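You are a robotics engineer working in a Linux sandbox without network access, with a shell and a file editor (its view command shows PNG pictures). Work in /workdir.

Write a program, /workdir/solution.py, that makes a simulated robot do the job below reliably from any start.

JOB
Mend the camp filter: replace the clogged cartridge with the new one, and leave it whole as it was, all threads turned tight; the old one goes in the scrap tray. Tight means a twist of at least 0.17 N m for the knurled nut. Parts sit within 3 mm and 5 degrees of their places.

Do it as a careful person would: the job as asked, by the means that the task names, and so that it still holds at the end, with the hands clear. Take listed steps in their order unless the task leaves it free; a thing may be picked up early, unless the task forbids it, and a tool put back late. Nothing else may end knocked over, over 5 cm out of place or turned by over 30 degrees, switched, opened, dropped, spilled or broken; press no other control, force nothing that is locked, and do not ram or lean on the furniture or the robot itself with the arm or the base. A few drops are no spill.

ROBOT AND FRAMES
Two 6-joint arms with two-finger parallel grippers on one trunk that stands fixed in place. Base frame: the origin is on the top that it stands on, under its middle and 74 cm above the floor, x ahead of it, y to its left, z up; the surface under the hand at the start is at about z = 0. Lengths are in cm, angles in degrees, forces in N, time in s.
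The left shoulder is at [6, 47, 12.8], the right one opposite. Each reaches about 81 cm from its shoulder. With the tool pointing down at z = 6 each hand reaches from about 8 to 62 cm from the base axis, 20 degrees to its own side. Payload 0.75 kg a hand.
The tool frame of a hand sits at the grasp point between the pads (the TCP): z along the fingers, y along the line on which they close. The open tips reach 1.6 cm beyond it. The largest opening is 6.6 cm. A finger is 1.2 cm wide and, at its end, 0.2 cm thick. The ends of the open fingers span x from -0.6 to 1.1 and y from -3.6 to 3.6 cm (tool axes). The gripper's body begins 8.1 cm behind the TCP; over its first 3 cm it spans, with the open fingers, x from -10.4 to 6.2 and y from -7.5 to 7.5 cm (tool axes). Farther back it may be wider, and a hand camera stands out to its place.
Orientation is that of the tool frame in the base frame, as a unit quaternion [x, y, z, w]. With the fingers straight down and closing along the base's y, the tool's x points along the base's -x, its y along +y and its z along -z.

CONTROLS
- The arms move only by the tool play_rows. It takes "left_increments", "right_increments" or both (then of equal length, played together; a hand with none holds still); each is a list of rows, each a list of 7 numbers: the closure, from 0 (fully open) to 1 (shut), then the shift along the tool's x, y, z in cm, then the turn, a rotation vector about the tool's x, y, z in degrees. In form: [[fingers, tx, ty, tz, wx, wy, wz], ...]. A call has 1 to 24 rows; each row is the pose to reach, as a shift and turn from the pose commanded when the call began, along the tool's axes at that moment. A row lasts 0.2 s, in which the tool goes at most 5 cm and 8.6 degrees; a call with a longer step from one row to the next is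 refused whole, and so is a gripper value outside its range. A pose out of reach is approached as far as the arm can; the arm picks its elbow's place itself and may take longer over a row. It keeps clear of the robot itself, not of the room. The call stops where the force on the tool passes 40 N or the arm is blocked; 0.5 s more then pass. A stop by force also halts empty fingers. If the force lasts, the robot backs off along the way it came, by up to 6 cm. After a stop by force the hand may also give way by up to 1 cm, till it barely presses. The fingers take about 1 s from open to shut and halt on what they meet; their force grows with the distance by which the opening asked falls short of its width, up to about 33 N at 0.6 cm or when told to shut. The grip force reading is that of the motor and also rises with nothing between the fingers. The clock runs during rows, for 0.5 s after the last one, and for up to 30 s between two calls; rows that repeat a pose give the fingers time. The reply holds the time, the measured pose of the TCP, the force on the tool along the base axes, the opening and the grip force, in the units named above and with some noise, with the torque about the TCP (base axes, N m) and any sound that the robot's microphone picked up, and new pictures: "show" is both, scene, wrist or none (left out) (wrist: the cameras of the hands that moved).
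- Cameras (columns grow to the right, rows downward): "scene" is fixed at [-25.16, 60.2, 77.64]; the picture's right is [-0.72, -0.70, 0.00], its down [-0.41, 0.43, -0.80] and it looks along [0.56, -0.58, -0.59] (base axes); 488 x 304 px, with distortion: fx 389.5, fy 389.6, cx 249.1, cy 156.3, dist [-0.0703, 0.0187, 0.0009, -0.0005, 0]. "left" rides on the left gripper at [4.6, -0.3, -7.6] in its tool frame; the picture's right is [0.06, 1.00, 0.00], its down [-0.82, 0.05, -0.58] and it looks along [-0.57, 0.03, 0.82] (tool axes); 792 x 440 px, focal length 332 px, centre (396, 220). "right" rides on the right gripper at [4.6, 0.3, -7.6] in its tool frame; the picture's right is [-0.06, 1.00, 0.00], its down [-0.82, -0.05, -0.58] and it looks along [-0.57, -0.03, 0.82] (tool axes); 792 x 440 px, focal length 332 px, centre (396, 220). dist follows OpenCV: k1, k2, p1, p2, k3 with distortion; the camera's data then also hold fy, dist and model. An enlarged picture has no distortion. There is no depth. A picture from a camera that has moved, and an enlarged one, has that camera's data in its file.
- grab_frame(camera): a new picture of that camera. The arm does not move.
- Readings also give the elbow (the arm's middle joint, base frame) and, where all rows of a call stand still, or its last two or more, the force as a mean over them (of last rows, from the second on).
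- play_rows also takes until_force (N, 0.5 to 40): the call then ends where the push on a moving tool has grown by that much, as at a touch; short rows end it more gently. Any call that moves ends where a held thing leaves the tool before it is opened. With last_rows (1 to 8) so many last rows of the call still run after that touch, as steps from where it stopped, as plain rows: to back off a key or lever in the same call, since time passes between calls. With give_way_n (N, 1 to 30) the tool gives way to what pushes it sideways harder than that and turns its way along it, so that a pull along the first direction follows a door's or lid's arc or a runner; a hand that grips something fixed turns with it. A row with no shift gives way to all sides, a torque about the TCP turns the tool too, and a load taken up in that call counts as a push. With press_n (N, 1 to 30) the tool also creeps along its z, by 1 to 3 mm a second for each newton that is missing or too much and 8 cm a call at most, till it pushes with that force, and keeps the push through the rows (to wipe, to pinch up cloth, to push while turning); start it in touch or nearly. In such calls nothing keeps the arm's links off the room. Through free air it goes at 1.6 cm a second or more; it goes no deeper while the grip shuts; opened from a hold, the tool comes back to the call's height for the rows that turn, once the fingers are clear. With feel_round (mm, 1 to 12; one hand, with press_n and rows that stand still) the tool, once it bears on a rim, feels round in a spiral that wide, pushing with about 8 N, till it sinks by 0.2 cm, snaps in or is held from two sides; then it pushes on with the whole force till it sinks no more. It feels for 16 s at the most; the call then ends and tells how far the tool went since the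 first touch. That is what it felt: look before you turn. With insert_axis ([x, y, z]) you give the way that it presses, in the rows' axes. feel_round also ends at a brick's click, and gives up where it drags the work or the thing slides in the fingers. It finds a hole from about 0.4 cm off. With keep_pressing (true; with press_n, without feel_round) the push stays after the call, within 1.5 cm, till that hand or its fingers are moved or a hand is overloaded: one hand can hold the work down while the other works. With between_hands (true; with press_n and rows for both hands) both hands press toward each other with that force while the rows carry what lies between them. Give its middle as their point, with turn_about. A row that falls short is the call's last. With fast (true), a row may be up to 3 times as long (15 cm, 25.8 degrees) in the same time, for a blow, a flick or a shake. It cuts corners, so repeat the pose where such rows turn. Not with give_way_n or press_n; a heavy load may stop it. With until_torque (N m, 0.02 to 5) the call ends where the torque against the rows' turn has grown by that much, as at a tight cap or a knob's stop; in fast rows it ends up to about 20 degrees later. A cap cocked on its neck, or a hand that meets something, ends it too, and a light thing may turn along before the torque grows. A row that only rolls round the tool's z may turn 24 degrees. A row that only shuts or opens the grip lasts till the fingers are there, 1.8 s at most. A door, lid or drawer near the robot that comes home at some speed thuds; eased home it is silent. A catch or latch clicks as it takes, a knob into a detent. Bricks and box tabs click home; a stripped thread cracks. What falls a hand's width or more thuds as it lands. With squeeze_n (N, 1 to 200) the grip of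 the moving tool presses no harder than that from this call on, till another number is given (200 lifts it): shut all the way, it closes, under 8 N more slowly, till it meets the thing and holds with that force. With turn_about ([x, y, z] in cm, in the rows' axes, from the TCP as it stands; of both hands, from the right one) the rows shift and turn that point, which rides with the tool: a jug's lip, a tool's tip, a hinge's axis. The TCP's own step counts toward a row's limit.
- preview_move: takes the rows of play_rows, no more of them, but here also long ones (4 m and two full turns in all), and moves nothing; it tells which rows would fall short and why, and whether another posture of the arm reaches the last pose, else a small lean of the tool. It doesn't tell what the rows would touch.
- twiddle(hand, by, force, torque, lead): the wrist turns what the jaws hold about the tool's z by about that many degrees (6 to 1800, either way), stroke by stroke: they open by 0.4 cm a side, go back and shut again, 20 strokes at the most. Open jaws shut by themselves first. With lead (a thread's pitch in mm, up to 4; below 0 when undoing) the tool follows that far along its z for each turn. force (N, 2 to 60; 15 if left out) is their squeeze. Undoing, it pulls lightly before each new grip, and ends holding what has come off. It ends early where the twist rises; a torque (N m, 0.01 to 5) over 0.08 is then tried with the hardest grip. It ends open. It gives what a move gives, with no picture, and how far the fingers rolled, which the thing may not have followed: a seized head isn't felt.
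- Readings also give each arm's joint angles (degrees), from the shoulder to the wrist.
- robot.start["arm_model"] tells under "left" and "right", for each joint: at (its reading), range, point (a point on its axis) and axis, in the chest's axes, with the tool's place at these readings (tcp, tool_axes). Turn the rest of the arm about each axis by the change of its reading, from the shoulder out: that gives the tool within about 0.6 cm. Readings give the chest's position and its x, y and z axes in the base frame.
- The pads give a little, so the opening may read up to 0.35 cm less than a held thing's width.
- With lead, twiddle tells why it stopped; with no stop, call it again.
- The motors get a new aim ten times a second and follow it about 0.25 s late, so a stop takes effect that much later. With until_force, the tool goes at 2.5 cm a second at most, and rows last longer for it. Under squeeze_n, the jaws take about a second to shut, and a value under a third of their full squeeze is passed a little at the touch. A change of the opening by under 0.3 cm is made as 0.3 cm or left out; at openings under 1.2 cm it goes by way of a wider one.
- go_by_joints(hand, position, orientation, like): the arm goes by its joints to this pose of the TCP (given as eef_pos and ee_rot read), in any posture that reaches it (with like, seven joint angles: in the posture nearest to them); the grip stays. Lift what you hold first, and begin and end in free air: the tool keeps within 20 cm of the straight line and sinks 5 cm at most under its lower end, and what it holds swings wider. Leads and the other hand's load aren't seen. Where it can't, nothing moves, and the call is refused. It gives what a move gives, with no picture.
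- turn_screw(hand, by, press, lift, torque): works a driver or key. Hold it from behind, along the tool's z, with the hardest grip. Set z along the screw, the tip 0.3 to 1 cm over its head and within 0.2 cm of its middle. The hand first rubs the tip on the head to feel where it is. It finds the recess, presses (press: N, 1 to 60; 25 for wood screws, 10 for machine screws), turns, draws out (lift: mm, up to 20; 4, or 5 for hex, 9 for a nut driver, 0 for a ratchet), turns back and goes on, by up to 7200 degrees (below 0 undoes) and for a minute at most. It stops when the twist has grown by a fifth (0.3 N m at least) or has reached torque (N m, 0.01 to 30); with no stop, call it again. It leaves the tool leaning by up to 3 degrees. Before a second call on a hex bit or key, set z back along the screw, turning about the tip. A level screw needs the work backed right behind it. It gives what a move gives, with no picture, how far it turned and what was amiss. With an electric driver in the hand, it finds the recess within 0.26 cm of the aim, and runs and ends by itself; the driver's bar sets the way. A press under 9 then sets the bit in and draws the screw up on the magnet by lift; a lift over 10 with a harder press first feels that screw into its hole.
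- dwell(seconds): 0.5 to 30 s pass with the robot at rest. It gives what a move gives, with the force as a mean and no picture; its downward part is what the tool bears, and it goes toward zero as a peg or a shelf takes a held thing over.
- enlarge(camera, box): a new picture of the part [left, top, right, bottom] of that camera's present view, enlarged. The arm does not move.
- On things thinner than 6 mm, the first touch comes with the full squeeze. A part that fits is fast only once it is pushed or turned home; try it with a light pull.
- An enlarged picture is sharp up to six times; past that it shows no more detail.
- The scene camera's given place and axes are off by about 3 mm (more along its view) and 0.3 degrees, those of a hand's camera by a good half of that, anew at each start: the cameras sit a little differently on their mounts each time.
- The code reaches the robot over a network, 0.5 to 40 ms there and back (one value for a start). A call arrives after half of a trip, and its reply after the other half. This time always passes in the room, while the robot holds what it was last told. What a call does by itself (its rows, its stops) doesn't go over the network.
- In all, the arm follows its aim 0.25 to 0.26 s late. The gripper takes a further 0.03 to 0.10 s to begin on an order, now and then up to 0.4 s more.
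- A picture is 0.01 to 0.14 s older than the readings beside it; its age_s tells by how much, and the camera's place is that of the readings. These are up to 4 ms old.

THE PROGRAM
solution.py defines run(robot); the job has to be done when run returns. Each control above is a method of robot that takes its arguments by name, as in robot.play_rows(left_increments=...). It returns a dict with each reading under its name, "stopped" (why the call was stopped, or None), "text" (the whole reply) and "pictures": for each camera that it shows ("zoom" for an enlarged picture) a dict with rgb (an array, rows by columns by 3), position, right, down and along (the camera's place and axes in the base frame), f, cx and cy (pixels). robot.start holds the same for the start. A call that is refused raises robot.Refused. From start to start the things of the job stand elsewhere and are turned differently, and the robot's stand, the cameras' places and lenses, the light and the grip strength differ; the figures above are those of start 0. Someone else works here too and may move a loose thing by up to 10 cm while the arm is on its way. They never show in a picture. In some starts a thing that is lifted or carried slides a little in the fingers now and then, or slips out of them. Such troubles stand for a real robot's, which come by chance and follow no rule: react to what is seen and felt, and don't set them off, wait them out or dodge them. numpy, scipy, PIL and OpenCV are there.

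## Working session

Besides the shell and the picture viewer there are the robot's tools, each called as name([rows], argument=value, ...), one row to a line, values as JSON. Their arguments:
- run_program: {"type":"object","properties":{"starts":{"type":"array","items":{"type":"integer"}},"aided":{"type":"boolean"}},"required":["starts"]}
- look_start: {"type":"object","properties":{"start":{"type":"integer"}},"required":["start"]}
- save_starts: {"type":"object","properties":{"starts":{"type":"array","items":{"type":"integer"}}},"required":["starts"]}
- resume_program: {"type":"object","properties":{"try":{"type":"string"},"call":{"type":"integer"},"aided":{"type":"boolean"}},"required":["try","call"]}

Start 0 reads:
clock: 0.0
left_eef_pos: [30.03, 47.0, 32.59]
left_ee_rot: [0.001, 1.0, -0.001, -0.004]
left_force: [-0.6, 0.3, -0.4]
left_wrist_torque: [0.02, -0.04, 0.02]
left_width: 6.61
left_finger_force: 0.1
left_joint angles: [-0.1, -19.3, 0.0, 90.9, 0.1, 108.9, -0.2]
left_elbow: [1.7, 46.99, 43.1]
right_eef_pos: [27.56, -22.33, 32.67]
right_ee_rot: [0.0, 1.0, -0.004, -0.003]
right_force: [0.2, 0.1, 0.3]
right_wrist_torque: [0.0, -0.01, 0.01]
right_width: 6.61
right_finger_force: 0.0
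right_joint angles: [48.8, -2.7, 0.0, 74.1, 0.1, 109.2, 48.8]
right_elbow: [9.01, -43.6, 43.1]
chest position: [0.01, -0.02, 12.79]
chest axes: [[1.0, 0.0, 0.0], [0.0, 1.0, 0.0], [0.0, 0.0, 1.0]]
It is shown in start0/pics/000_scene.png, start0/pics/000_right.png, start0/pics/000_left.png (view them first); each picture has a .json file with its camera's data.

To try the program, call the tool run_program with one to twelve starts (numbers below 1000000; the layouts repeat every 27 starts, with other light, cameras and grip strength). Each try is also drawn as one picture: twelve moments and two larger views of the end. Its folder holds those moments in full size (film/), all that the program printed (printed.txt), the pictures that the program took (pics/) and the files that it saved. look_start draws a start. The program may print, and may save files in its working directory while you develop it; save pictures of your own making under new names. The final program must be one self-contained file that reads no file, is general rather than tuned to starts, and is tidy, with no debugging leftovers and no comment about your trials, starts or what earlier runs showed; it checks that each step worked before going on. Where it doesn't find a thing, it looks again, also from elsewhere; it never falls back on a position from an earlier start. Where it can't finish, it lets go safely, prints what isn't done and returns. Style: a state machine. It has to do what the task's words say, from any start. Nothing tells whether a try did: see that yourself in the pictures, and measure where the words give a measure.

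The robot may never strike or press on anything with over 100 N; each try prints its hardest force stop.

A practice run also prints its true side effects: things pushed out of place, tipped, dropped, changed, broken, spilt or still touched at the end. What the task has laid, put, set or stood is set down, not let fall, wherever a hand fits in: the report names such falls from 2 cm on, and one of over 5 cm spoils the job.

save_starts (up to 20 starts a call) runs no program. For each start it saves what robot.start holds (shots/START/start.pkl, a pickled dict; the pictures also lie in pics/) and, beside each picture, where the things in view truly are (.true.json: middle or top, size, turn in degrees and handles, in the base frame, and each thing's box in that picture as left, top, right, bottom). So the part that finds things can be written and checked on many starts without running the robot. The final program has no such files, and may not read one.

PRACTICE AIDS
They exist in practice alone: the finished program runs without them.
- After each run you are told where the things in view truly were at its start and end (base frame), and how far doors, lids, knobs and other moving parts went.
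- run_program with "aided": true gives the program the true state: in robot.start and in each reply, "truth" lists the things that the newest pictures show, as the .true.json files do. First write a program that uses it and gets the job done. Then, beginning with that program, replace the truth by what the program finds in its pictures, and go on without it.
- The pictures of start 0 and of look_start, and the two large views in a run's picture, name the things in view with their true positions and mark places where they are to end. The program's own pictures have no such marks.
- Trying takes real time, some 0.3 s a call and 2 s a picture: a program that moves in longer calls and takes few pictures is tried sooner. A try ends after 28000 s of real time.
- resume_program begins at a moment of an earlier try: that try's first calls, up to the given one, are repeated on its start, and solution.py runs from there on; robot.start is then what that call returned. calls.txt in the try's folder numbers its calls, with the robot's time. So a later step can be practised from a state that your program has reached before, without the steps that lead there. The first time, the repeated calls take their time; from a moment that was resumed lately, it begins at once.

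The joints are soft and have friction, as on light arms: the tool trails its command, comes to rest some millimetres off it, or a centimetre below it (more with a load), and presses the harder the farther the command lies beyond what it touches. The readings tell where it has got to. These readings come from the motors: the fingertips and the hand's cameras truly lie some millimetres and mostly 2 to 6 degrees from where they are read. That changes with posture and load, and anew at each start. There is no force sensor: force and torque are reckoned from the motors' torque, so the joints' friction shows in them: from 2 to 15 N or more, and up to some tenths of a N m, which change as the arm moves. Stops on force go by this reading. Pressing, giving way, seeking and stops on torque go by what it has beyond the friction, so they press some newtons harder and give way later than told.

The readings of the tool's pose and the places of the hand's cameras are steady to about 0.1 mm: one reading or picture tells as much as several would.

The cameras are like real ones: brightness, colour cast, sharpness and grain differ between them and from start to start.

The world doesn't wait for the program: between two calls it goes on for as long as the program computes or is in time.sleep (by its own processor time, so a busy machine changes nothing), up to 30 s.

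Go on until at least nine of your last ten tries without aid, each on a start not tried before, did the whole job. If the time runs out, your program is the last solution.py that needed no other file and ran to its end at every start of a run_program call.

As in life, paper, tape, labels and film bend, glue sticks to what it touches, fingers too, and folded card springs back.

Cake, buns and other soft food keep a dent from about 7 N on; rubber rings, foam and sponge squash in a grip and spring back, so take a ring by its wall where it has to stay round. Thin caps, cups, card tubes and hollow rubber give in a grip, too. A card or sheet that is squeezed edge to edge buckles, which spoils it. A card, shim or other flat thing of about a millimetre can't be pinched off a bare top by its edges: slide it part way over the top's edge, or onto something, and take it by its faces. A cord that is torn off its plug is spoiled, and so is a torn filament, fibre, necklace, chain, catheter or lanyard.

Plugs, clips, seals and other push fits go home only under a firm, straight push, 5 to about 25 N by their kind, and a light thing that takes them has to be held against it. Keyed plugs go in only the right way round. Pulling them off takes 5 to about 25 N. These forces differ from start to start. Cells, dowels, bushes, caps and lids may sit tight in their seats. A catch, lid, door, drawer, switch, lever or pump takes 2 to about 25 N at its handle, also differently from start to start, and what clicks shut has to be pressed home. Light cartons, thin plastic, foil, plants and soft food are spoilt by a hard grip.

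```bash
cd /workdir; ls -laR . | head -50; cat start0/pics/*.json; nproc; free -g; python3 -V
```

```text
.:
total 16
drwxr-xr-x  4 agent agent 4096 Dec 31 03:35 .
drwxr-xr-x 22 root  root  4096 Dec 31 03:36 ..
drwxr-xr-x  2 agent agent 4096 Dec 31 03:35 pics
drwxr-xr-x  3 agent agent 4096 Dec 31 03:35 start0

./pics:
total 8
drwxr-xr-x 2 agent agent 4096 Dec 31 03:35 .
drwxr-xr-x 4 agent agent 4096 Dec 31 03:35 ..

./start0:
total 12
drwxr-xr-x 3 agent agent 4096 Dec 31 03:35 .
drwxr-xr-x 4 agent agent 4096 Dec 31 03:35 ..
drwxr-xr-x 2 agent agent 4096 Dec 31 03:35 pics

./start0/pics:
total 956
drwxr-xr-x 2 agent agent   4096 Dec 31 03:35 .
drwxr-xr-x 3 agent agent   4096 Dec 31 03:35 ..
-rw-r--r-- 1 agent agent    193 Jan  1  1970 000_left.json
-rw-r--r-- 1 agent agent 327384 Jan  1  1970 000_left.png
-rw-r--r-- 1 agent agent    195 Jan  1  1970 000_right.json
-rw-r--r-- 1 agent agent 373167 Jan  1  1970 000_right.png
-rw-r--r-- 1 agent agent    275 Jan  1  1970 000_scene.json
-rw-r--r-- 1 agent agent 252045 Jan  1  1970 000_scene.png
{"position": [25.49, 46.7, 40.22], "right": [-0.0575, 0.9983, -0.0018], "down": [0.821, 0.0482, 0.5689], "along": [0.568, 0.0312, -0.8225], "f": 332.2, "cx": 396.0, "cy": 220.0, "age_s": 0.022}{"position": [23.05, -22.1, 40.24], "right": [0.059, 0.9982, -0.0076], "down": [0.8198, -0.0441, 0.5709], "along": [0.5695, -0.0399, -0.821], "f": 332.2, "cx": 396.0, "cy": 220.0, "age_s": 0.045}{"position": [-25.16, 60.2, 77.64], "right": [-0.7181, -0.6959, 0.0], "down": [-0.4137, 0.4269, -0.8041], "along": [0.5596, -0.5774, -0.5945], "f": 389.5, "cx": 249.1, "cy": 156.3, "fy": 389.6, "dist": [-0.0703, 0.0187, 0.0009, -0.0005, 0], "model": "radial", "age_s": 0.047}2
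               total        used        free      shared  buff/cache   available
Mem:               3           0           3           0           0           3
Swap:              0           0           0
Python 3.13.15
```

View /workdir/start0/pics/000_scene.png

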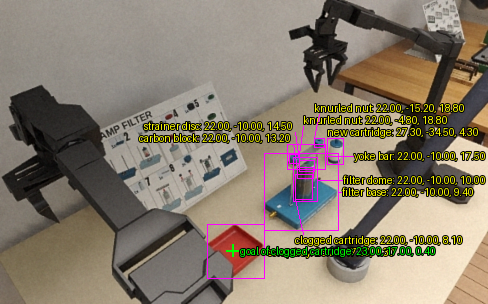

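View /workdir/start0/pics/000_right.png

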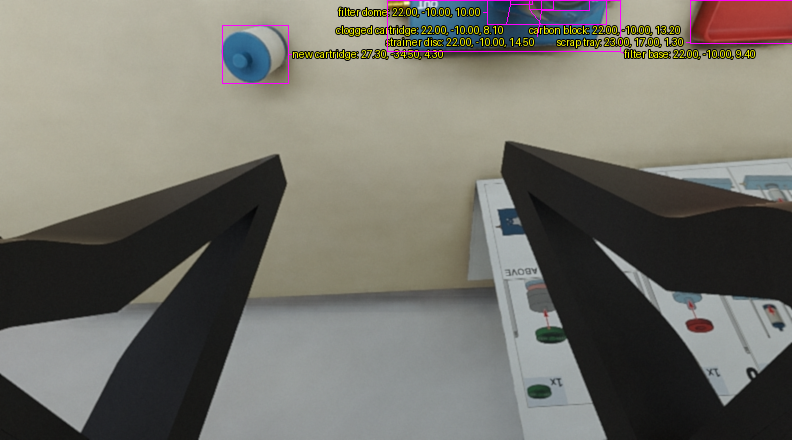

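View /workdir/start0/pics/000_left.png

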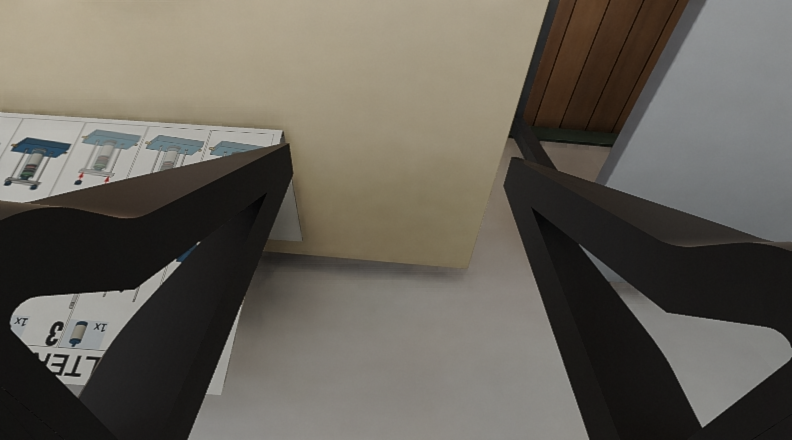

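save_starts(starts=[0,1,2,3,4,5,6,7,8,9,10,11,12,13,14,15,16,17,18,19])

```text
shots/0: start.pkl, pics/000_scene.true.json, pics/000_right.true.json, pics/000_left.true.json
shots/1: start.pkl, pics/000_scene.true.json, pics/000_right.true.json, pics/000_left.true.json
shots/2: start.pkl, pics/000_scene.true.json, pics/000_right.true.json, pics/000_left.true.json
shots/3: start.pkl, pics/000_scene.true.json, pics/000_right.true.json, pics/000_left.true.json
shots/4: start.pkl, pics/000_scene.true.json, pics/000_right.true.json, pics/000_left.true.json
shots/5: start.pkl, pics/000_scene.true.json, pics/000_right.true.json, pics/000_left.true.json
shots/6: start.pkl, pics/000_scene.true.json, pics/000_right.true.json, pics/000_left.true.json
shots/7: start.pkl, pics/000_scene.true.json, pics/000_right.true.json, pics/000_left.true.json
shots/8: start.pkl, pics/000_scene.true.json, pics/000_right.true.json, pics/000_left.true.json
shots/9: start.pkl, pics/000_scene.true.json, pics/000_right.true.json, pics/000_left.true.json
shots/10: start.pkl, pics/000_scene.true.json, pics/000_right.true.json, pics/000_left.true.json
shots/11: start.pkl, pics/000_scene.true.json, pics/000_right.true.json, pics/000_left.true.json
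shots/12: start.pkl, pics/000_scene.true.json, pics/000_right.true.json, pics/000_left.true.json
shots/13: start.pkl, pics/000_scene.true.json, pics/000_right.true.json, pics/000_left.true.json
shots/14: start.pkl, pics/000_scene.true.json, pics/000_right.true.json, pics/000_left.true.json
shots/15: start.pkl, pics/000_scene.true.json, pics/000_right.true.json, pics/000_left.true.json
shots/16: start.pkl, pics/000_scene.true.json, pics/000_right.true.json, pics/000_left.true.json
shots/17: start.pkl, pics/000_scene.true.json, pics/000_right.true.json, pics/000_left.true.json
shots/18: start.pkl, pics/000_scene.true.json, pics/000_right.true.json, pics/000_left.true.json
shots/19: start.pkl, pics/000_scene.true.json, pics/000_right.true.json, pics/000_left.true.json
```

```bash
cd /workdir; ls -R shots | head -30; cat shots/0/pics/*scene*.true.json; python3 -c "
import pickle
d=pickle.load(open('shots/0/start.pkl','rb'))
for k,v in d.items():
    if k=='pictures':
        for kk,vv in v.items(): print(kk,{a:(b if a!='rgb' else b.shape) for a,b in vv.items()})
    else: print(k,':',v)
"; pip list 2>/dev/null
```

```text
shots:
0
1
10
11
12
13
14
15
16
17
18
19
2
3
4
5
6
7
8
9

shots/0:
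pics
start.pkl

shots/0/pics:
000_left.json
000_left.png
000_left.true.json
{"time_s": 0.0, "things": [{"name": "new cartridge", "centre": [27.3, -34.5, 4.3], "size": [4.2, 4.2, 8.6], "yaw": -44.0, "tilt": 0, "foot_top_z": [0.0, 8.6], "box": [327, 138, 343, 164]}, {"name": "carbon block", "centre": [22.0, -10.0, 13.2], "size": [4.4, 4.4, 3.2], "yaw": -90.0, "tilt": 0, "foot_top_z": [11.6, 14.8], "box": [297, 167, 313, 178]}, {"name": "strainer disc", "centre": [22.0, -10.0, 14.5], "size": [4.4, 4.4, 1.0], "yaw": -90.0, "tilt": 0, "foot_top_z": [14.0, 15.0], "box": [299, 160, 314, 171]}, {"name": "filter dome", "centre": [22.0, -10.0, 10.0], "size": [5.9, 5.9, 14.0], "yaw": -90.0, "tilt": 0, "foot_top_z": [3.0, 17.0], "box": [293, 157, 317, 201]}, {"name": "yoke bar", "centre": [22.0, -10.0, 17.5], "size": [13.2, 2.6, 1.0], "yaw": -90.0, "tilt": 0, "foot_top_z": [17.0, 18.0], "box": [287, 144, 325, 169]}, {"name": "knurled nut", "centre": [22.0, -4.8, 18.8], "size": [2.4, 2.4, 1.7], "yaw": -90.0, "tilt": 0, "foot_top_z": [18.0, 19.7], "box": [289, 154, 299, 163]}, {"name": "knurled nut", "centre": [22.0, -15.2, 18.8], "size": [2.4, 2.4, 1.7], "yaw": -90.0, "tilt": 0, "foot_top_z": [18.0, 19.7], "box": [314, 138, 324, 147]}, {"name": "clogged cartridge", "centre": [22.0, -10.0, 8.1], "size": [4.2, 4.2, 8.6], "yaw": -90.0, "tilt": 0, "foot_top_z": [3.8, 12.4], "box": [295, 174, 312, 199]}, {"name": "scrap", "top": [23.0, 17.0, 0.4], "size": [12.4, 10.4], "yaw": -90.0}, {"name": "filter base", "centre": [22.0, -10.0, 9.4], "size": [23.2, 12.0, 18.7], "yaw": -90.0, "tilt": 0, "foot_top_z": [0.0, 18.7], "box": [264, 153, 338, 230]}, {"name": "scrap tray", "centre": [23.0, 17.0, 1.3], "size": [13.0, 11.0, 2.5], "yaw": -90.0, "tilt": 0, "foot_top_z": [0.0, 2.5], "box": [207, 224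, 264, 278]}]}stopped : None
text : clock: 0.0
left_eef_pos: [30.03, 47.0, 32.59]
left_ee_rot: [0.001, 1.0, -0.001, -0.004]
left_force: [-0.6, 0.3, -0.4]
left_wrist_torque: [0.02, -0.04, 0.02]
left_width: 6.61
left_finger_force: 0.1
left_joint angles: [-0.1, -19.3, 0.0, 90.9, 0.1, 108.9, -0.2]
left_elbow: [1.7, 46.99, 43.1]
right_eef_pos: [27.56, -22.33, 32.67]
right_ee_rot: [0.0, 1.0, -0.004, -0.003]
right_force: [0.2, 0.1, 0.3]
right_wrist_torque: [0.0, -0.01, 0.01]
right_width: 6.61
right_finger_force: 0.0
right_joint angles: [48.8, -2.7, 0.0, 74.1, 0.1, 109.2, 48.8]
right_elbow: [9.01, -43.6, 43.1]
chest position: [0.01, -0.02, 12.79]
chest axes: [[1.0, 0.0, 0.0], [0.0, 1.0, 0.0], [0.0, 0.0, 1.0]]
clock : 0.0
left_eef_pos : [30.03, 47.0, 32.59]
left_ee_rot : [0.001, 1.0, -0.001, -0.004]
left_force : [-0.6, 0.3, -0.4]
left_wrist_torque : [0.02, -0.04, 0.02]
left_width : 6.61
left_finger_force : 0.1
left_joint angles : [-0.1, -19.3, 0.0, 90.9, 0.1, 108.9, -0.2]
left_elbow : [1.7, 46.99, 43.1]
right_eef_pos : [27.56, -22.33, 32.67]
right_ee_rot : [0.0, 1.0, -0.004, -0.003]
right_force : [0.2, 0.1, 0.3]
right_wrist_torque : [0.0, -0.01, 0.01]
right_width : 6.61
right_finger_force : 0.0
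right_joint angles : [48.8, -2.7, 0.0, 74.1, 0.1, 109.2, 48.8]
right_elbow : [9.01, -43.6, 43.1]
chest position : [0.01, -0.02, 12.79]
chest axes : [[1.0, 0.0, 0.0], [0.0, 1.0, 0.0], [0.0, 0.0, 1.0]]
scene {'position': array([-25.16,  60.2 ,  77.64]), 'right': array([-0.7181, -0.6959,  0.    ]), 'down': array([-0.4137,  0.4269, -0.8041]), 'along': array([ 0.5596, -0.5774, -0.5945]), 'f': 389.5, 'cx': 249.1, 'cy': 156.3, 'fy': 389.6, 'dist': array([-0.0703,  0.0187,  0.0009, -0.0005,  0.    ]), 'model': 'radial', 'age_s': 0.047, 'rgb': (304, 488, 3)}
right {'position': array([ 23.05, -22.1 ,  40.24]), 'right': array([ 0.059 ,  0.9982, -0.0076]), 'down': array([ 0.8198, -0.0441,  0.5709]), 'along': array([ 0.5695, -0.0399, -0.821 ]), 'f': 332.2, 'cx': 396.0, 'cy': 220.0, 'age_s': 0.045, 'rgb': (440, 792, 3)}
left {'position': array([25.49, 46.7 , 40.22]), 'right': array([-0.0575,  0.9983, -0.0018]), 'down': array([0.821 , 0.0482, 0.5689]), 'along': array([ 0.568 ,  0.0312, -0.8225]), 'f': 332.2, 'cx': 396.0, 'cy': 220.0, 'age_s': 0.022, 'rgb': (440, 792, 3)}
arm_model : {'left': {'at': [-0.08, -19.25, 0.01, 90.85, 0.09, 108.94, -0.21], 'range': [[-175.0, 175.0], [-104.0, 70.0], [0.0, 0.0], [2.0, 178.0], [-175.0, 175.0], [-105.0, 126.0], [-175.0, 175.0]], 'point': [[6.0, 47.0, -4.8], [6.0, 47.0, 0.0], [6.0, 47.0, 0.0], [1.73, 46.99, 30.29], [20.71, 47.02, 36.6], [30.19, 47.04, 39.76], [30.1, 47.02, 29.29]], 'axis': [[0.0, 0.0, -1.0], [-0.0015, 1.0, 0.0], [0.0, 0.0, 0.0], [-0.0015, 1.0, 0.0], [-0.9489, -0.0014, -0.3157], [-0.0009, 1.0, -0.0015], [0.0093, 0.0016, 1.0]], 'slides': [False, False, False, False, False, False, False], 'tcp': [30.02, 47.0, 19.79], 'tool_axes': [[-1.0, 0.0019, 0.0085], [0.0019, 1.0, -0.0016], [-0.0085, -0.0016, -1.0]]}, 'right': {'at': [48.84, -2.71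, 0.0, 74.1, 0.08, 109.17, 48.78], 'range': [[-175.0, 175.0], [-104.0, 70.0], [0.0, 0.0], [2.0, 178.0], [-175.0, 175.0], [-105.0, 126.0], [-175.0, 175.0]], 'point': [[6.0, -47.0, -4.8], [6.0, -47.0, 0.0], [6.0, -47.0, 0.0], [8.98, -43.59, 30.25], [21.46, -29.32, 36.63], [27.69, -22.18, 39.82], [27.62, -22.25, 29.35]], 'axis': [[0.0, 0.0, 1.0], [-0.7529, 0.6581, 0.0], [0.0, 0.0, 0.0], [-0.7529, 0.6581, 0.0], [0.6237, 0.7135, 0.3191], [-0.7532, 0.6578, 0.0013], [-0.0074, -0.0066, -1.0]], 'slides': [False, False, False, False, False, False, False], 'tcp': [27.55, -22.31, 19.85], 'tool_axes': [[-1.0, -0.0007, 0.0066], [-0.0007, 1.0, -0.0066], [-0.0066, -0.0066, -1.0]]}}
```

```bash
cd /workdir; python3 -c "
import json
for s in range(20):
    t=json.load(open(f'shots/{s}/pics/000_scene.true.json'))['things']
    c=json.load(open(f'shots/{s}/pics/000_scene.json'))
    print(s,c['position'],c['along'],c['f'])
    for x in t: print('    ',x['name'],x.get('centre',x.get('top')),x['size'],x['yaw'],x.get('foot_top_z'))
" | head -150; python3 -c "import cv2,scipy,numpy,PIL;print(cv2.__version__,scipy.__version__,numpy.__version__,PIL.__version__)"; python3 -m pip list 2>/dev/null; which gcc g++
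```

```text
0 [-25.16, 60.2, 77.64] [0.5596, -0.5774, -0.5945] 389.5
     new cartridge [27.3, -34.5, 4.3] [4.2, 4.2, 8.6] -44.0 [0.0, 8.6]
     carbon block [22.0, -10.0, 13.2] [4.4, 4.4, 3.2] -90.0 [11.6, 14.8]
     strainer disc [22.0, -10.0, 14.5] [4.4, 4.4, 1.0] -90.0 [14.0, 15.0]
     filter dome [22.0, -10.0, 10.0] [5.9, 5.9, 14.0] -90.0 [3.0, 17.0]
     yoke bar [22.0, -10.0, 17.5] [13.2, 2.6, 1.0] -90.0 [17.0, 18.0]
     knurled nut [22.0, -4.8, 18.8] [2.4, 2.4, 1.7] -90.0 [18.0, 19.7]
     knurled nut [22.0, -15.2, 18.8] [2.4, 2.4, 1.7] -90.0 [18.0, 19.7]
     clogged cartridge [22.0, -10.0, 8.1] [4.2, 4.2, 8.6] -90.0 [3.8, 12.4]
     scrap [23.0, 17.0, 0.4] [12.4, 10.4] -90.0 None
     filter base [22.0, -10.0, 9.4] [23.2, 12.0, 18.7] -90.0 [0.0, 18.7]
     scrap tray [23.0, 17.0, 1.3] [13.0, 11.0, 2.5] -90.0 [0.0, 2.5]
1 [-48.2, 75.05, 102.6] [0.5756, -0.5304, -0.6224] 391.4
     new cartridge [30.4, -37.2, 4.3] [4.2, 4.2, 8.6] 25.0 [0.0, 8.6]
     carbon block [22.0, -10.0, 13.2] [4.4, 4.4, 3.2] -90.0 [11.6, 14.8]
     strainer disc [22.0, -10.0, 14.5] [4.4, 4.4, 1.0] -90.0 [14.0, 15.0]
     filter dome [22.0, -10.0, 10.0] [5.9, 5.9, 14.0] -90.0 [3.0, 17.0]
     yoke bar [22.0, -10.0, 17.5] [13.2, 2.6, 1.0] -90.0 [17.0, 18.0]
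     knurled nut [22.0, -4.8, 18.8] [2.4, 2.4, 1.7] -90.0 [18.0, 19.7]
     knurled nut [22.0, -15.2, 18.8] [2.4, 2.4, 1.7] -90.0 [18.0, 19.7]
     clogged cartridge [22.0, -10.0, 8.1] [4.2, 4.2, 8.6] -90.0 [3.8, 12.4]
     scrap [23.0, 17.0, 0.4] [12.4, 10.4] -90.0 None
     filter base [22.0, -10.0, 9.4] [23.2, 12.0, 18.7] -90.0 [0.0, 18.7]
     filter leaflet [46.9, 18.0, 13.3] [42.0, 19.3, 26.5] -72.0 [0.0, 26.5]
     scrap tray [23.0, 17.0, 1.3] [13.0, 11.0, 2.5] -90.0 [0.0, 2.5]
2 [-10.53, -61.64, 89.64] [0.4366, 0.5941, -0.6756] 391.4
     new cartridge [32.2, -15.5, 4.3] [4.2, 4.2, 8.6] -122.0 [0.0, 8.6]
     seal ring [32.0, 5.0, 11.2] [3.8, 3.8, 0.8] -90.0 [10.8, 11.6]
     carbon block [32.0, 5.0, 13.2] [4.4, 4.4, 3.2] -90.0 [11.6, 14.8]
     strainer disc [32.0, 5.0, 14.5] [4.4, 4.4, 1.0] -90.0 [14.0, 15.0]
     filter dome [32.0, 5.0, 10.0] [5.9, 5.9, 14.0] -90.0 [3.0, 17.0]
     yoke bar [32.0, 5.0, 17.5] [13.2, 2.6, 1.0] -90.0 [17.0, 18.0]
     knurled nut [32.0, 10.2, 18.8] [2.4, 2.4, 1.7] -90.0 [18.0, 19.7]
     knurled nut [32.0, -0.2, 18.8] [2.4, 2.4, 1.7] -90.0 [18.0, 19.7]
     clogged cartridge [32.0, 5.0, 8.1] [4.2, 4.2, 8.6] -90.0 [3.8, 12.4]
     scrap [33.0, 32.0, 0.4] [12.4, 10.4] -90.0 None
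     scrap tray [33.0, 32.0, 1.3] [13.0, 11.0, 2.5] -90.0 [0.0, 2.5]
     filter base [32.0, 5.0, 9.4] [23.2, 12.0, 18.7] -90.0 [0.0, 18.7]
     filter leaflet [57.4, 27.6, 13.3] [42.0, 19.3, 26.5] -84.0 [0.0, 26.5]
3 [-29.19, 79.74, 97.61] [0.4383, -0.6343, -0.6368] 391.4
     new cartridge [31.0, -32.4, 4.3] [4.2, 4.2, 8.6] -147.0 [0.0, 8.6]
     carbon block [27.0, -5.0, 13.2] [4.4, 4.4, 3.2] -90.0 [11.6, 14.8]
     strainer disc [27.0, -5.0, 14.5] [4.4, 4.4, 1.0] -90.0 [14.0, 15.0]
     filter dome [27.0, -5.0, 10.0] [5.9, 5.9, 14.0] -90.0 [3.0, 17.0]
     yoke bar [27.0, -5.0, 17.5] [13.2, 2.6, 1.0] -90.0 [17.0, 18.0]
     knurled nut [27.0, 0.2, 18.8] [2.4, 2.4, 1.7] -90.0 [18.0, 19.7]
     knurled nut [27.0, -10.2, 18.8] [2.4, 2.4, 1.7] -90.0 [18.0, 19.7]
     clogged cartridge [27.0, -5.0, 8.1] [4.2, 4.2, 8.6] -90.0 [3.8, 12.4]
     scrap [28.0, 22.0, 0.4] [12.4, 10.4] -90.0 None
     filter base [27.0, -5.0, 9.4] [23.2, 12.0, 18.7] -90.0 [0.0, 18.7]
     scrap tray [28.0, 22.0, 1.3] [13.0, 11.0, 2.5] -90.0 [0.0, 2.5]
     filter leaflet [52.5, 16.1, 13.3] [42.0, 19.3, 26.5] -85.0 [0.0, 26.5]
4 [-39.64, -88.87, 109.31] [0.486, 0.6114, -0.6245] 391.4
     new cartridge [15.3, -13.3, 4.3] [4.2, 4.2, 8.6] -98.0 [0.0, 8.6]
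     carbon block [22.0, 5.0, 13.2] [4.4, 4.4, 3.2] -90.0 [11.6, 14.8]
     strainer disc [22.0, 5.0, 14.5] [4.4, 4.4, 1.0] -90.0 [14.0, 15.0]
     filter dome [22.0, 5.0, 10.0] [5.9, 5.9, 14.0] -90.0 [3.0, 17.0]
     yoke bar [22.0, 5.0, 17.5] [13.2, 2.6, 1.0] -90.0 [17.0, 18.0]
     knurled nut [22.0, 10.2, 18.8] [2.4, 2.4, 1.7] -90.0 [18.0, 19.7]
     knurled nut [22.0, -0.2, 18.8] [2.4, 2.4, 1.7] -90.0 [18.0, 19.7]
     clogged cartridge [22.0, 5.0, 8.1] [4.2, 4.2, 8.6] -90.0 [3.8, 12.4]
     scrap [23.0, 32.0, 0.4] [12.4, 10.4] -90.0 None
     filter leaflet [48.8, 31.4, 13.3] [42.0, 19.3, 26.5] -84.0 [0.0, 26.5]
     scrap tray [23.0, 32.0, 1.3] [13.0, 11.0, 2.5] -90.0 [0.0, 2.5]
     filter base [22.0, 5.0, 9.4] [23.2, 12.0, 18.7] -90.0 [0.0, 18.7]
5 [-15.36, 53.66, 79.62] [0.5323, -0.5827, -0.6141] 391.4
     new cartridge [39.6, -26.6, 4.3] [4.2, 4.2, 8.6] 10.0 [0.0, 8.6]
     carbon block [37.0, -10.0, 13.2] [4.4, 4.4, 3.2] -90.0 [11.6, 14.8]
     strainer disc [37.0, -10.0, 14.5] [4.4, 4.4, 1.0] -90.0 [14.0, 15.0]
     filter dome [37.0, -10.0, 10.0] [5.9, 5.9, 14.0] -90.0 [3.0, 17.0]
     yoke bar [37.0, -10.0, 17.5] [13.2, 2.6, 1.0] -90.0 [17.0, 18.0]
     knurled nut [37.0, -4.8, 18.8] [2.4, 2.4, 1.7] -90.0 [18.0, 19.7]
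     knurled nut [37.0, -15.2, 18.8] [2.4, 2.4, 1.7] -90.0 [18.0, 19.7]
     clogged cartridge [37.0, -10.0, 8.1] [4.2, 4.2, 8.6] -90.0 [3.8, 12.4]
     scrap [38.0, 17.0, 0.4] [12.4, 10.4] -90.0 None
     filter base [37.0, -10.0, 9.4] [23.2, 12.0, 18.7] -90.0 [0.0, 18.7]
     scrap tray [38.0, 17.0, 1.3] [13.0, 11.0, 2.5] -90.0 [0.0, 2.5]
6 [-52.47, 96.49, 57.53] [0.682, -0.6814, -0.2657] 391.4
     new cartridge [30.4, -24.0, 4.3] [4.2, 4.2, 8.6] -118.0 [0.0, 8.6]
     carbon block [37.0, -5.0, 13.2] [4.4, 4.4, 3.2] -90.0 [11.6, 14.8]
     strainer disc [37.0, -5.0, 14.5] [4.4, 4.4, 1.0] -90.0 [14.0, 15.0]
     filter dome [37.0, -5.0, 10.0] [5.9, 5.9, 14.0] -90.0 [3.0, 17.0]
     yoke bar [37.0, -5.0, 17.5] [13.2, 2.6, 1.0] -90.0 [17.0, 18.0]
     knurled nut [37.0, 0.2, 18.8] [2.4, 2.4, 1.7] -90.0 [18.0, 19.7]
     knurled nut [37.0, -10.2, 18.8] [2.4, 2.4, 1.7] -90.0 [18.0, 19.7]
     clogged cartridge [37.0, -5.0, 8.1] [4.2, 4.2, 8.6] -90.0 [3.8, 12.4]
     scrap [38.0, 22.0, 0.4] [12.4, 10.4] -90.0 None
     filter base [37.0, -5.0, 9.4] [23.2, 12.0, 18.7] -90.0 [0.0, 18.7]
     scrap tray [38.0, 22.0, 1.3] [13.0, 11.0, 2.5] -90.0 [0.0, 2.5]
7 [-15.49, -61.88, 87.83] [0.496, 0.5829, -0.6436] 391.4
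     new cartridge [44.2, -12.5, 4.3] [4.2, 4.2, 8.6] 148.0 [0.0, 8.6]
     carbon block [32.0, 0.0, 13.2] [4.4, 4.4, 3.2] -90.0 [11.6, 14.8]
     strainer disc [32.0, 0.0, 14.5] [4.4, 4.4, 1.0] -90.0 [14.0, 15.0]
     filter dome [32.0, 0.0, 10.0] [5.9, 5.9, 14.0] -90.0 [3.0, 17.0]
     yoke bar [32.0, 0.0, 17.5] [13.2, 2.6, 1.0] -90.0 [17.0, 18.0]
     knurled nut [32.0, 5.2, 18.8] [2.4, 2.4, 1.7] -90.0 [18.0, 19.7]
     knurled nut [32.0, -5.2, 18.8] [2.4, 2.4, 1.7] -90.0 [18.0, 19.7]
     clogged cartridge [32.0, 0.0, 8.1] [4.2, 4.2, 8.6] -90.0 [3.8, 12.4]
     scrap [33.0, 27.0, 0.4] [12.4, 10.4] -90.0 None
     filter base [32.0, 0.0, 9.4] [23.2, 12.0, 18.7] -90.0 [0.0, 18.7]
     scrap tray [33.0, 27.0, 1.3] [13.0, 11.0, 2.5] -90.0 [0.0, 2.5]
     filter leaflet [57.0, 30.4, 13.3] [42.0, 19.3, 26.5] -86.0 [0.0, 26.5]
8 [-21.21, -35.86, 82.89] [0.5564, 0.4106, -0.7224] 365.0
     new cartridge [31.0, -28.6, 4.3] [4.2, 4.2, 8.6] -55.0 [0.0, 8.6]
     carbon block [32.0, -10.0, 13.2] [4.4, 4.4, 3.2] -90.0 [11.6, 14.8]
     strainer disc [32.0, -10.0, 14.5] [4.4, 4.4, 1.0] -90.0 [14.0, 15.0]
     filter dome [32.0, -10.0, 10.0] [5.9, 5.9, 14.0] -90.0 [3.0, 17.0]
     yoke bar [32.0, -10.0, 17.5] [13.2, 2.6, 1.0] -90.0 [17.0, 18.0]
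     knurled nut [32.0, -4.8, 18.8] [2.4, 2.4, 1.7] -90.0 [18.0, 19.7]
     knurled nut [32.0, -15.2, 18.8] [2.4, 2.4, 1.7] -90.0 [18.0, 19.7]
     clogged cartridge [32.0, -10.0, 8.1] [4.2, 4.2, 8.6] -90.0 [3.8, 12.4]
     scrap [33.0, 17.0, 0.4] [12.4, 10.4] -90.0 None
     filter base [32.0, -10.0, 9.4] [23.2, 12.0, 18.7] -90.0 [0.0, 18.7]
     filter leaflet [53.9, 24.2, 13.3] [42.0, 19.3, 26.5] -96.0 [0.0, 26.5]
     scrap tray [33.0, 17.0, 1.3] [13.0, 11.0, 2.5] -90.0 [0.0, 2.5]
9 [-33.04, -31.36, 92.09] [0.5271, 0.2934, -0.7975] 361.6
     new cartridge [13.2, -23.1, 4.3] [4.2, 4.2, 8.6] -78.0 [0.0, 8.6]
     carbon block [22.0, -5.0, 13.2] [4.4, 4.4, 3.2] -90.0 [11.6, 14.8]
     strainer disc [22.0, -5.0, 14.5] [4.4, 4.4, 1.0] -90.0 [14.0, 15.0]
     filter dome [22.0, -5.0, 10.0] [5.9, 5.9, 14.0] -90.0 [3.0, 17.0]
     yoke bar [22.0, -5.0, 17.5] [13.2, 2.6, 1.0] -90.0 [17.0, 18.0]
     knurled nut [22.0, 0.2, 18.8] [2.4, 2.4, 1.7] -90.0 [18.0, 19.7]
     knurled nut [22.0, -10.2, 18.8] [2.4, 2.4, 1.7] -90.0 [18.0, 19.7]
     clogged cartridge [22.0, -5.0, 8.1] [4.2, 4.2, 8.6] -90.0 [3.8, 12.4]
     scrap [23.0, 22.0, 0.4] [12.4, 10.4] -90.0 None
     filter leaflet [41.9, 27.9, 13.3] [42.0, 19.3, 26.5] -93.0 [0.0, 26.5]
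     filter base [22.0, -5.0, 9.4] [23.2, 12.0, 18.7] -90.0 [0.0, 18.7]
     scrap tray [23.0, 22.0, 1.3] [13.0, 11.0, 2.5] -90.0 [0.0, 2.5]
10 [-4.17, 96.77, 96.58] [0.2887, -0.7379, -0.61] 391.4
     new cartridge [26.5, -32.8, 4.3] [4.2, 4.2, 8.6] 64.0 [0.0, 8.6]
     seal ring [37.0, -5.0, 11.2] [3.8, 3.8, 0.8] -90.0 [10.8, 11.6]
     carbon block [37.0, -5.0, 13.2] [4.4, 4.4, 3.2] -90.0 [11.6, 14.8]
     strainer disc [37.0, -5.0, 14.5] [4.4, 4.4, 1.0] -90.0 [14.0, 15.0]
     filter dome [37.0, -5.0, 10.0] [5.9, 5.9, 14.0] -90.0 [3.0, 17.0]
     yoke bar [37.0, -5.0, 17.5] [13.2, 2.6, 1.0] -90.0 [17.0, 18.0]
     knurled nut [37.0, 0.2, 18.8] [2.4, 2.4, 1.7] -90.0 [18.0, 19.7]
     knurled nut [37.0, -10.2, 18.8] [2.4, 2.4, 1.7] -90.0 [18.0, 19.7]
     clogged cartridge [37.0, -5.0, 8.1] [4.2, 4.2, 8.6] -90.0 [3.8, 12.4]
     scrap [38.0, 22.0, 0.4] [12.4, 10.4] -90.0 None
     filter base [37.0, -5.0, 9.4] [23.2, 12.0, 18.7] -90.0 [0.0, 18.7]
     scrap tray [38.0, 22.0, 1.3] [13.0, 11.0, 2.5] -90.0 [0.0, 2.5]
     filter leaflet [61.9, 14.8, 13.3] [42.0, 19.3, 26.5] -103.0 [0.0, 26.5]
11 [-43.57, 56.01, 126.93] [0.4253, -0.4459, -0.7876] 391.4
     new cartridge [14.2, -32.4, 4.3] [4.2, 4.2, 8.6] -56.0 [0.0, 8.6]
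     carbon block [22.0, -5.0, 13.2] [4.4, 4.4, 3.2] -90.0 [11.6, 14.8]
     strainer disc [22.0, -5.0, 14.5] [4.4, 4.4, 1.0] -90.0 [14.0, 15.0]
     filter dome [22.0, -5.0, 10.0] [5.9, 5.9, 14.0] -90.0 [3.0, 17.0]
     yoke bar [22.0, -5.0, 17.5] [13.2, 2.6, 1.0] -90.0 [17.0, 18.0]
     knurled nut [22.0, 0.2, 18.8] [2.4, 2.4, 1.7] -90.0 [18.0, 19.7]
     knurled nut [22.0, -10.2, 18.8] [2.4, 2.4, 1.7] -90.0 [18.0, 19.7]
4.12.0 1.16.1 2.3.5 12.3.0Exception ignored on flushing sys.stdout:
BrokenPipeError: [Errno 32] Broken pipe
which: no gcc in (/usr/local/sbin:/usr/local/bin:/usr/sbin:/usr/bin:/sbin:/bin)
which: no g++ in (/usr/local/sbin:/usr/local/bin:/usr/sbin:/usr/bin:/sbin:/bin)
```

```bash
cd /workdir; python3 -c "
from PIL import Image
ims=[Image.open(f'shots/{s}/pics/000_scene.png') for s in range(12)]
W=Image.new('RGB',(488*3,304*4))
for i,m in enumerate(ims): W.paste(m,((i%3)*488,(i//3)*304))
W.save('pics/m1.png')
"
```

```text
(no output)
```

View /workdir/pics/m1.png

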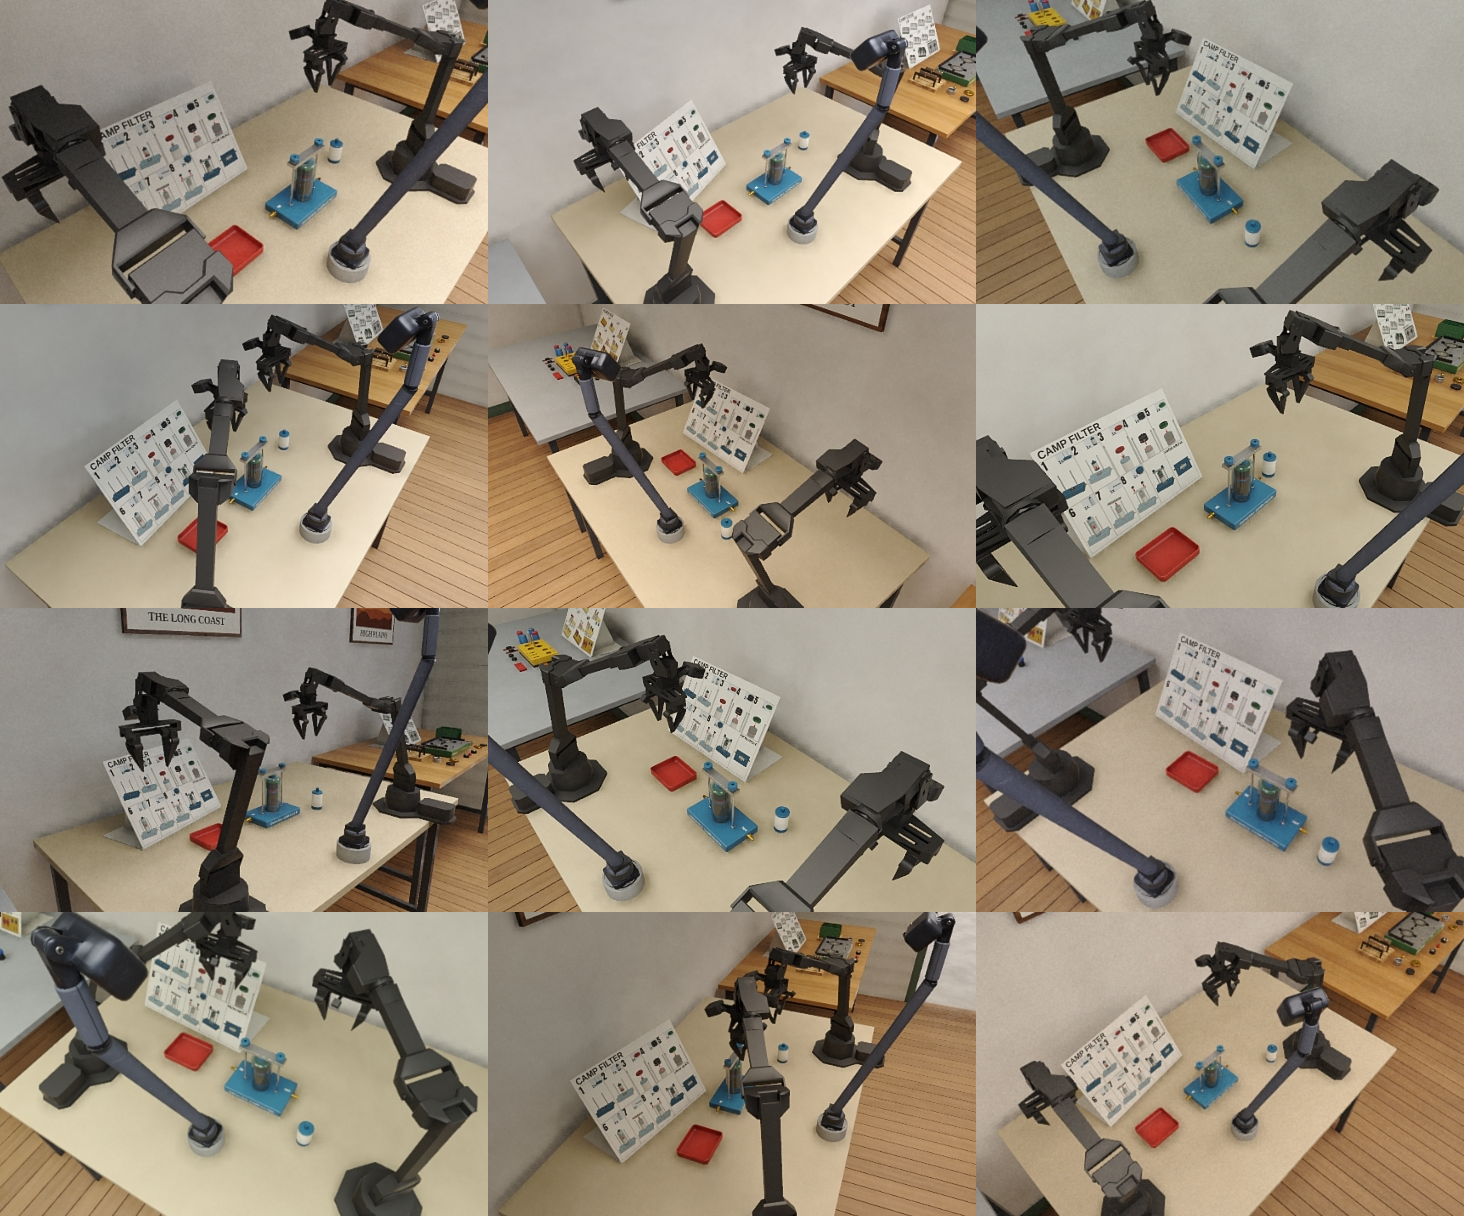

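save_starts(starts=[20,21,22,23,24,25,26,27,28,29,30,31,32,33,34,35,36,37,38,39])

```text
shots/20: start.pkl, pics/000_scene.true.json, pics/000_right.true.json, pics/000_left.true.json
shots/21: start.pkl, pics/000_scene.true.json, pics/000_right.true.json, pics/000_left.true.json
shots/22: start.pkl, pics/000_scene.true.json, pics/000_right.true.json, pics/000_left.true.json
shots/23: start.pkl, pics/000_scene.true.json, pics/000_right.true.json, pics/000_left.true.json
shots/24: start.pkl, pics/000_scene.true.json, pics/000_right.true.json, pics/000_left.true.json
shots/25: start.pkl, pics/000_scene.true.json, pics/000_right.true.json, pics/000_left.true.json
shots/26: start.pkl, pics/000_scene.true.json, pics/000_right.true.json, pics/000_left.true.json
shots/27: start.pkl, pics/000_scene.true.json, pics/000_right.true.json, pics/000_left.true.json
shots/28: start.pkl, pics/000_scene.true.json, pics/000_right.true.json, pics/000_left.true.json
shots/29: start.pkl, pics/000_scene.true.json, pics/000_right.true.json, pics/000_left.true.json
shots/30: start.pkl, pics/000_scene.true.json, pics/000_right.true.json, pics/000_left.true.json
shots/31: start.pkl, pics/000_scene.true.json, pics/000_right.true.json, pics/000_left.true.json
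shots/32: start.pkl, pics/000_scene.true.json, pics/000_right.true.json, pics/000_left.true.json
shots/33: start.pkl, pics/000_scene.true.json, pics/000_right.true.json, pics/000_left.true.json
shots/34: start.pkl, pics/000_scene.true.json, pics/000_right.true.json, pics/000_left.true.json
shots/35: start.pkl, pics/000_scene.true.json, pics/000_right.true.json, pics/000_left.true.json
shots/36: start.pkl, pics/000_scene.true.json, pics/000_right.true.json, pics/000_left.true.json
shots/37: start.pkl, pics/000_scene.true.json, pics/000_right.true.json, pics/000_left.true.json
shots/38: start.pkl, pics/000_scene.true.json, pics/000_right.true.json, pics/000_left.true.json
shots/39: start.pkl, pics/000_scene.true.json, pics/000_right.true.json, pics/000_left.true.json
```

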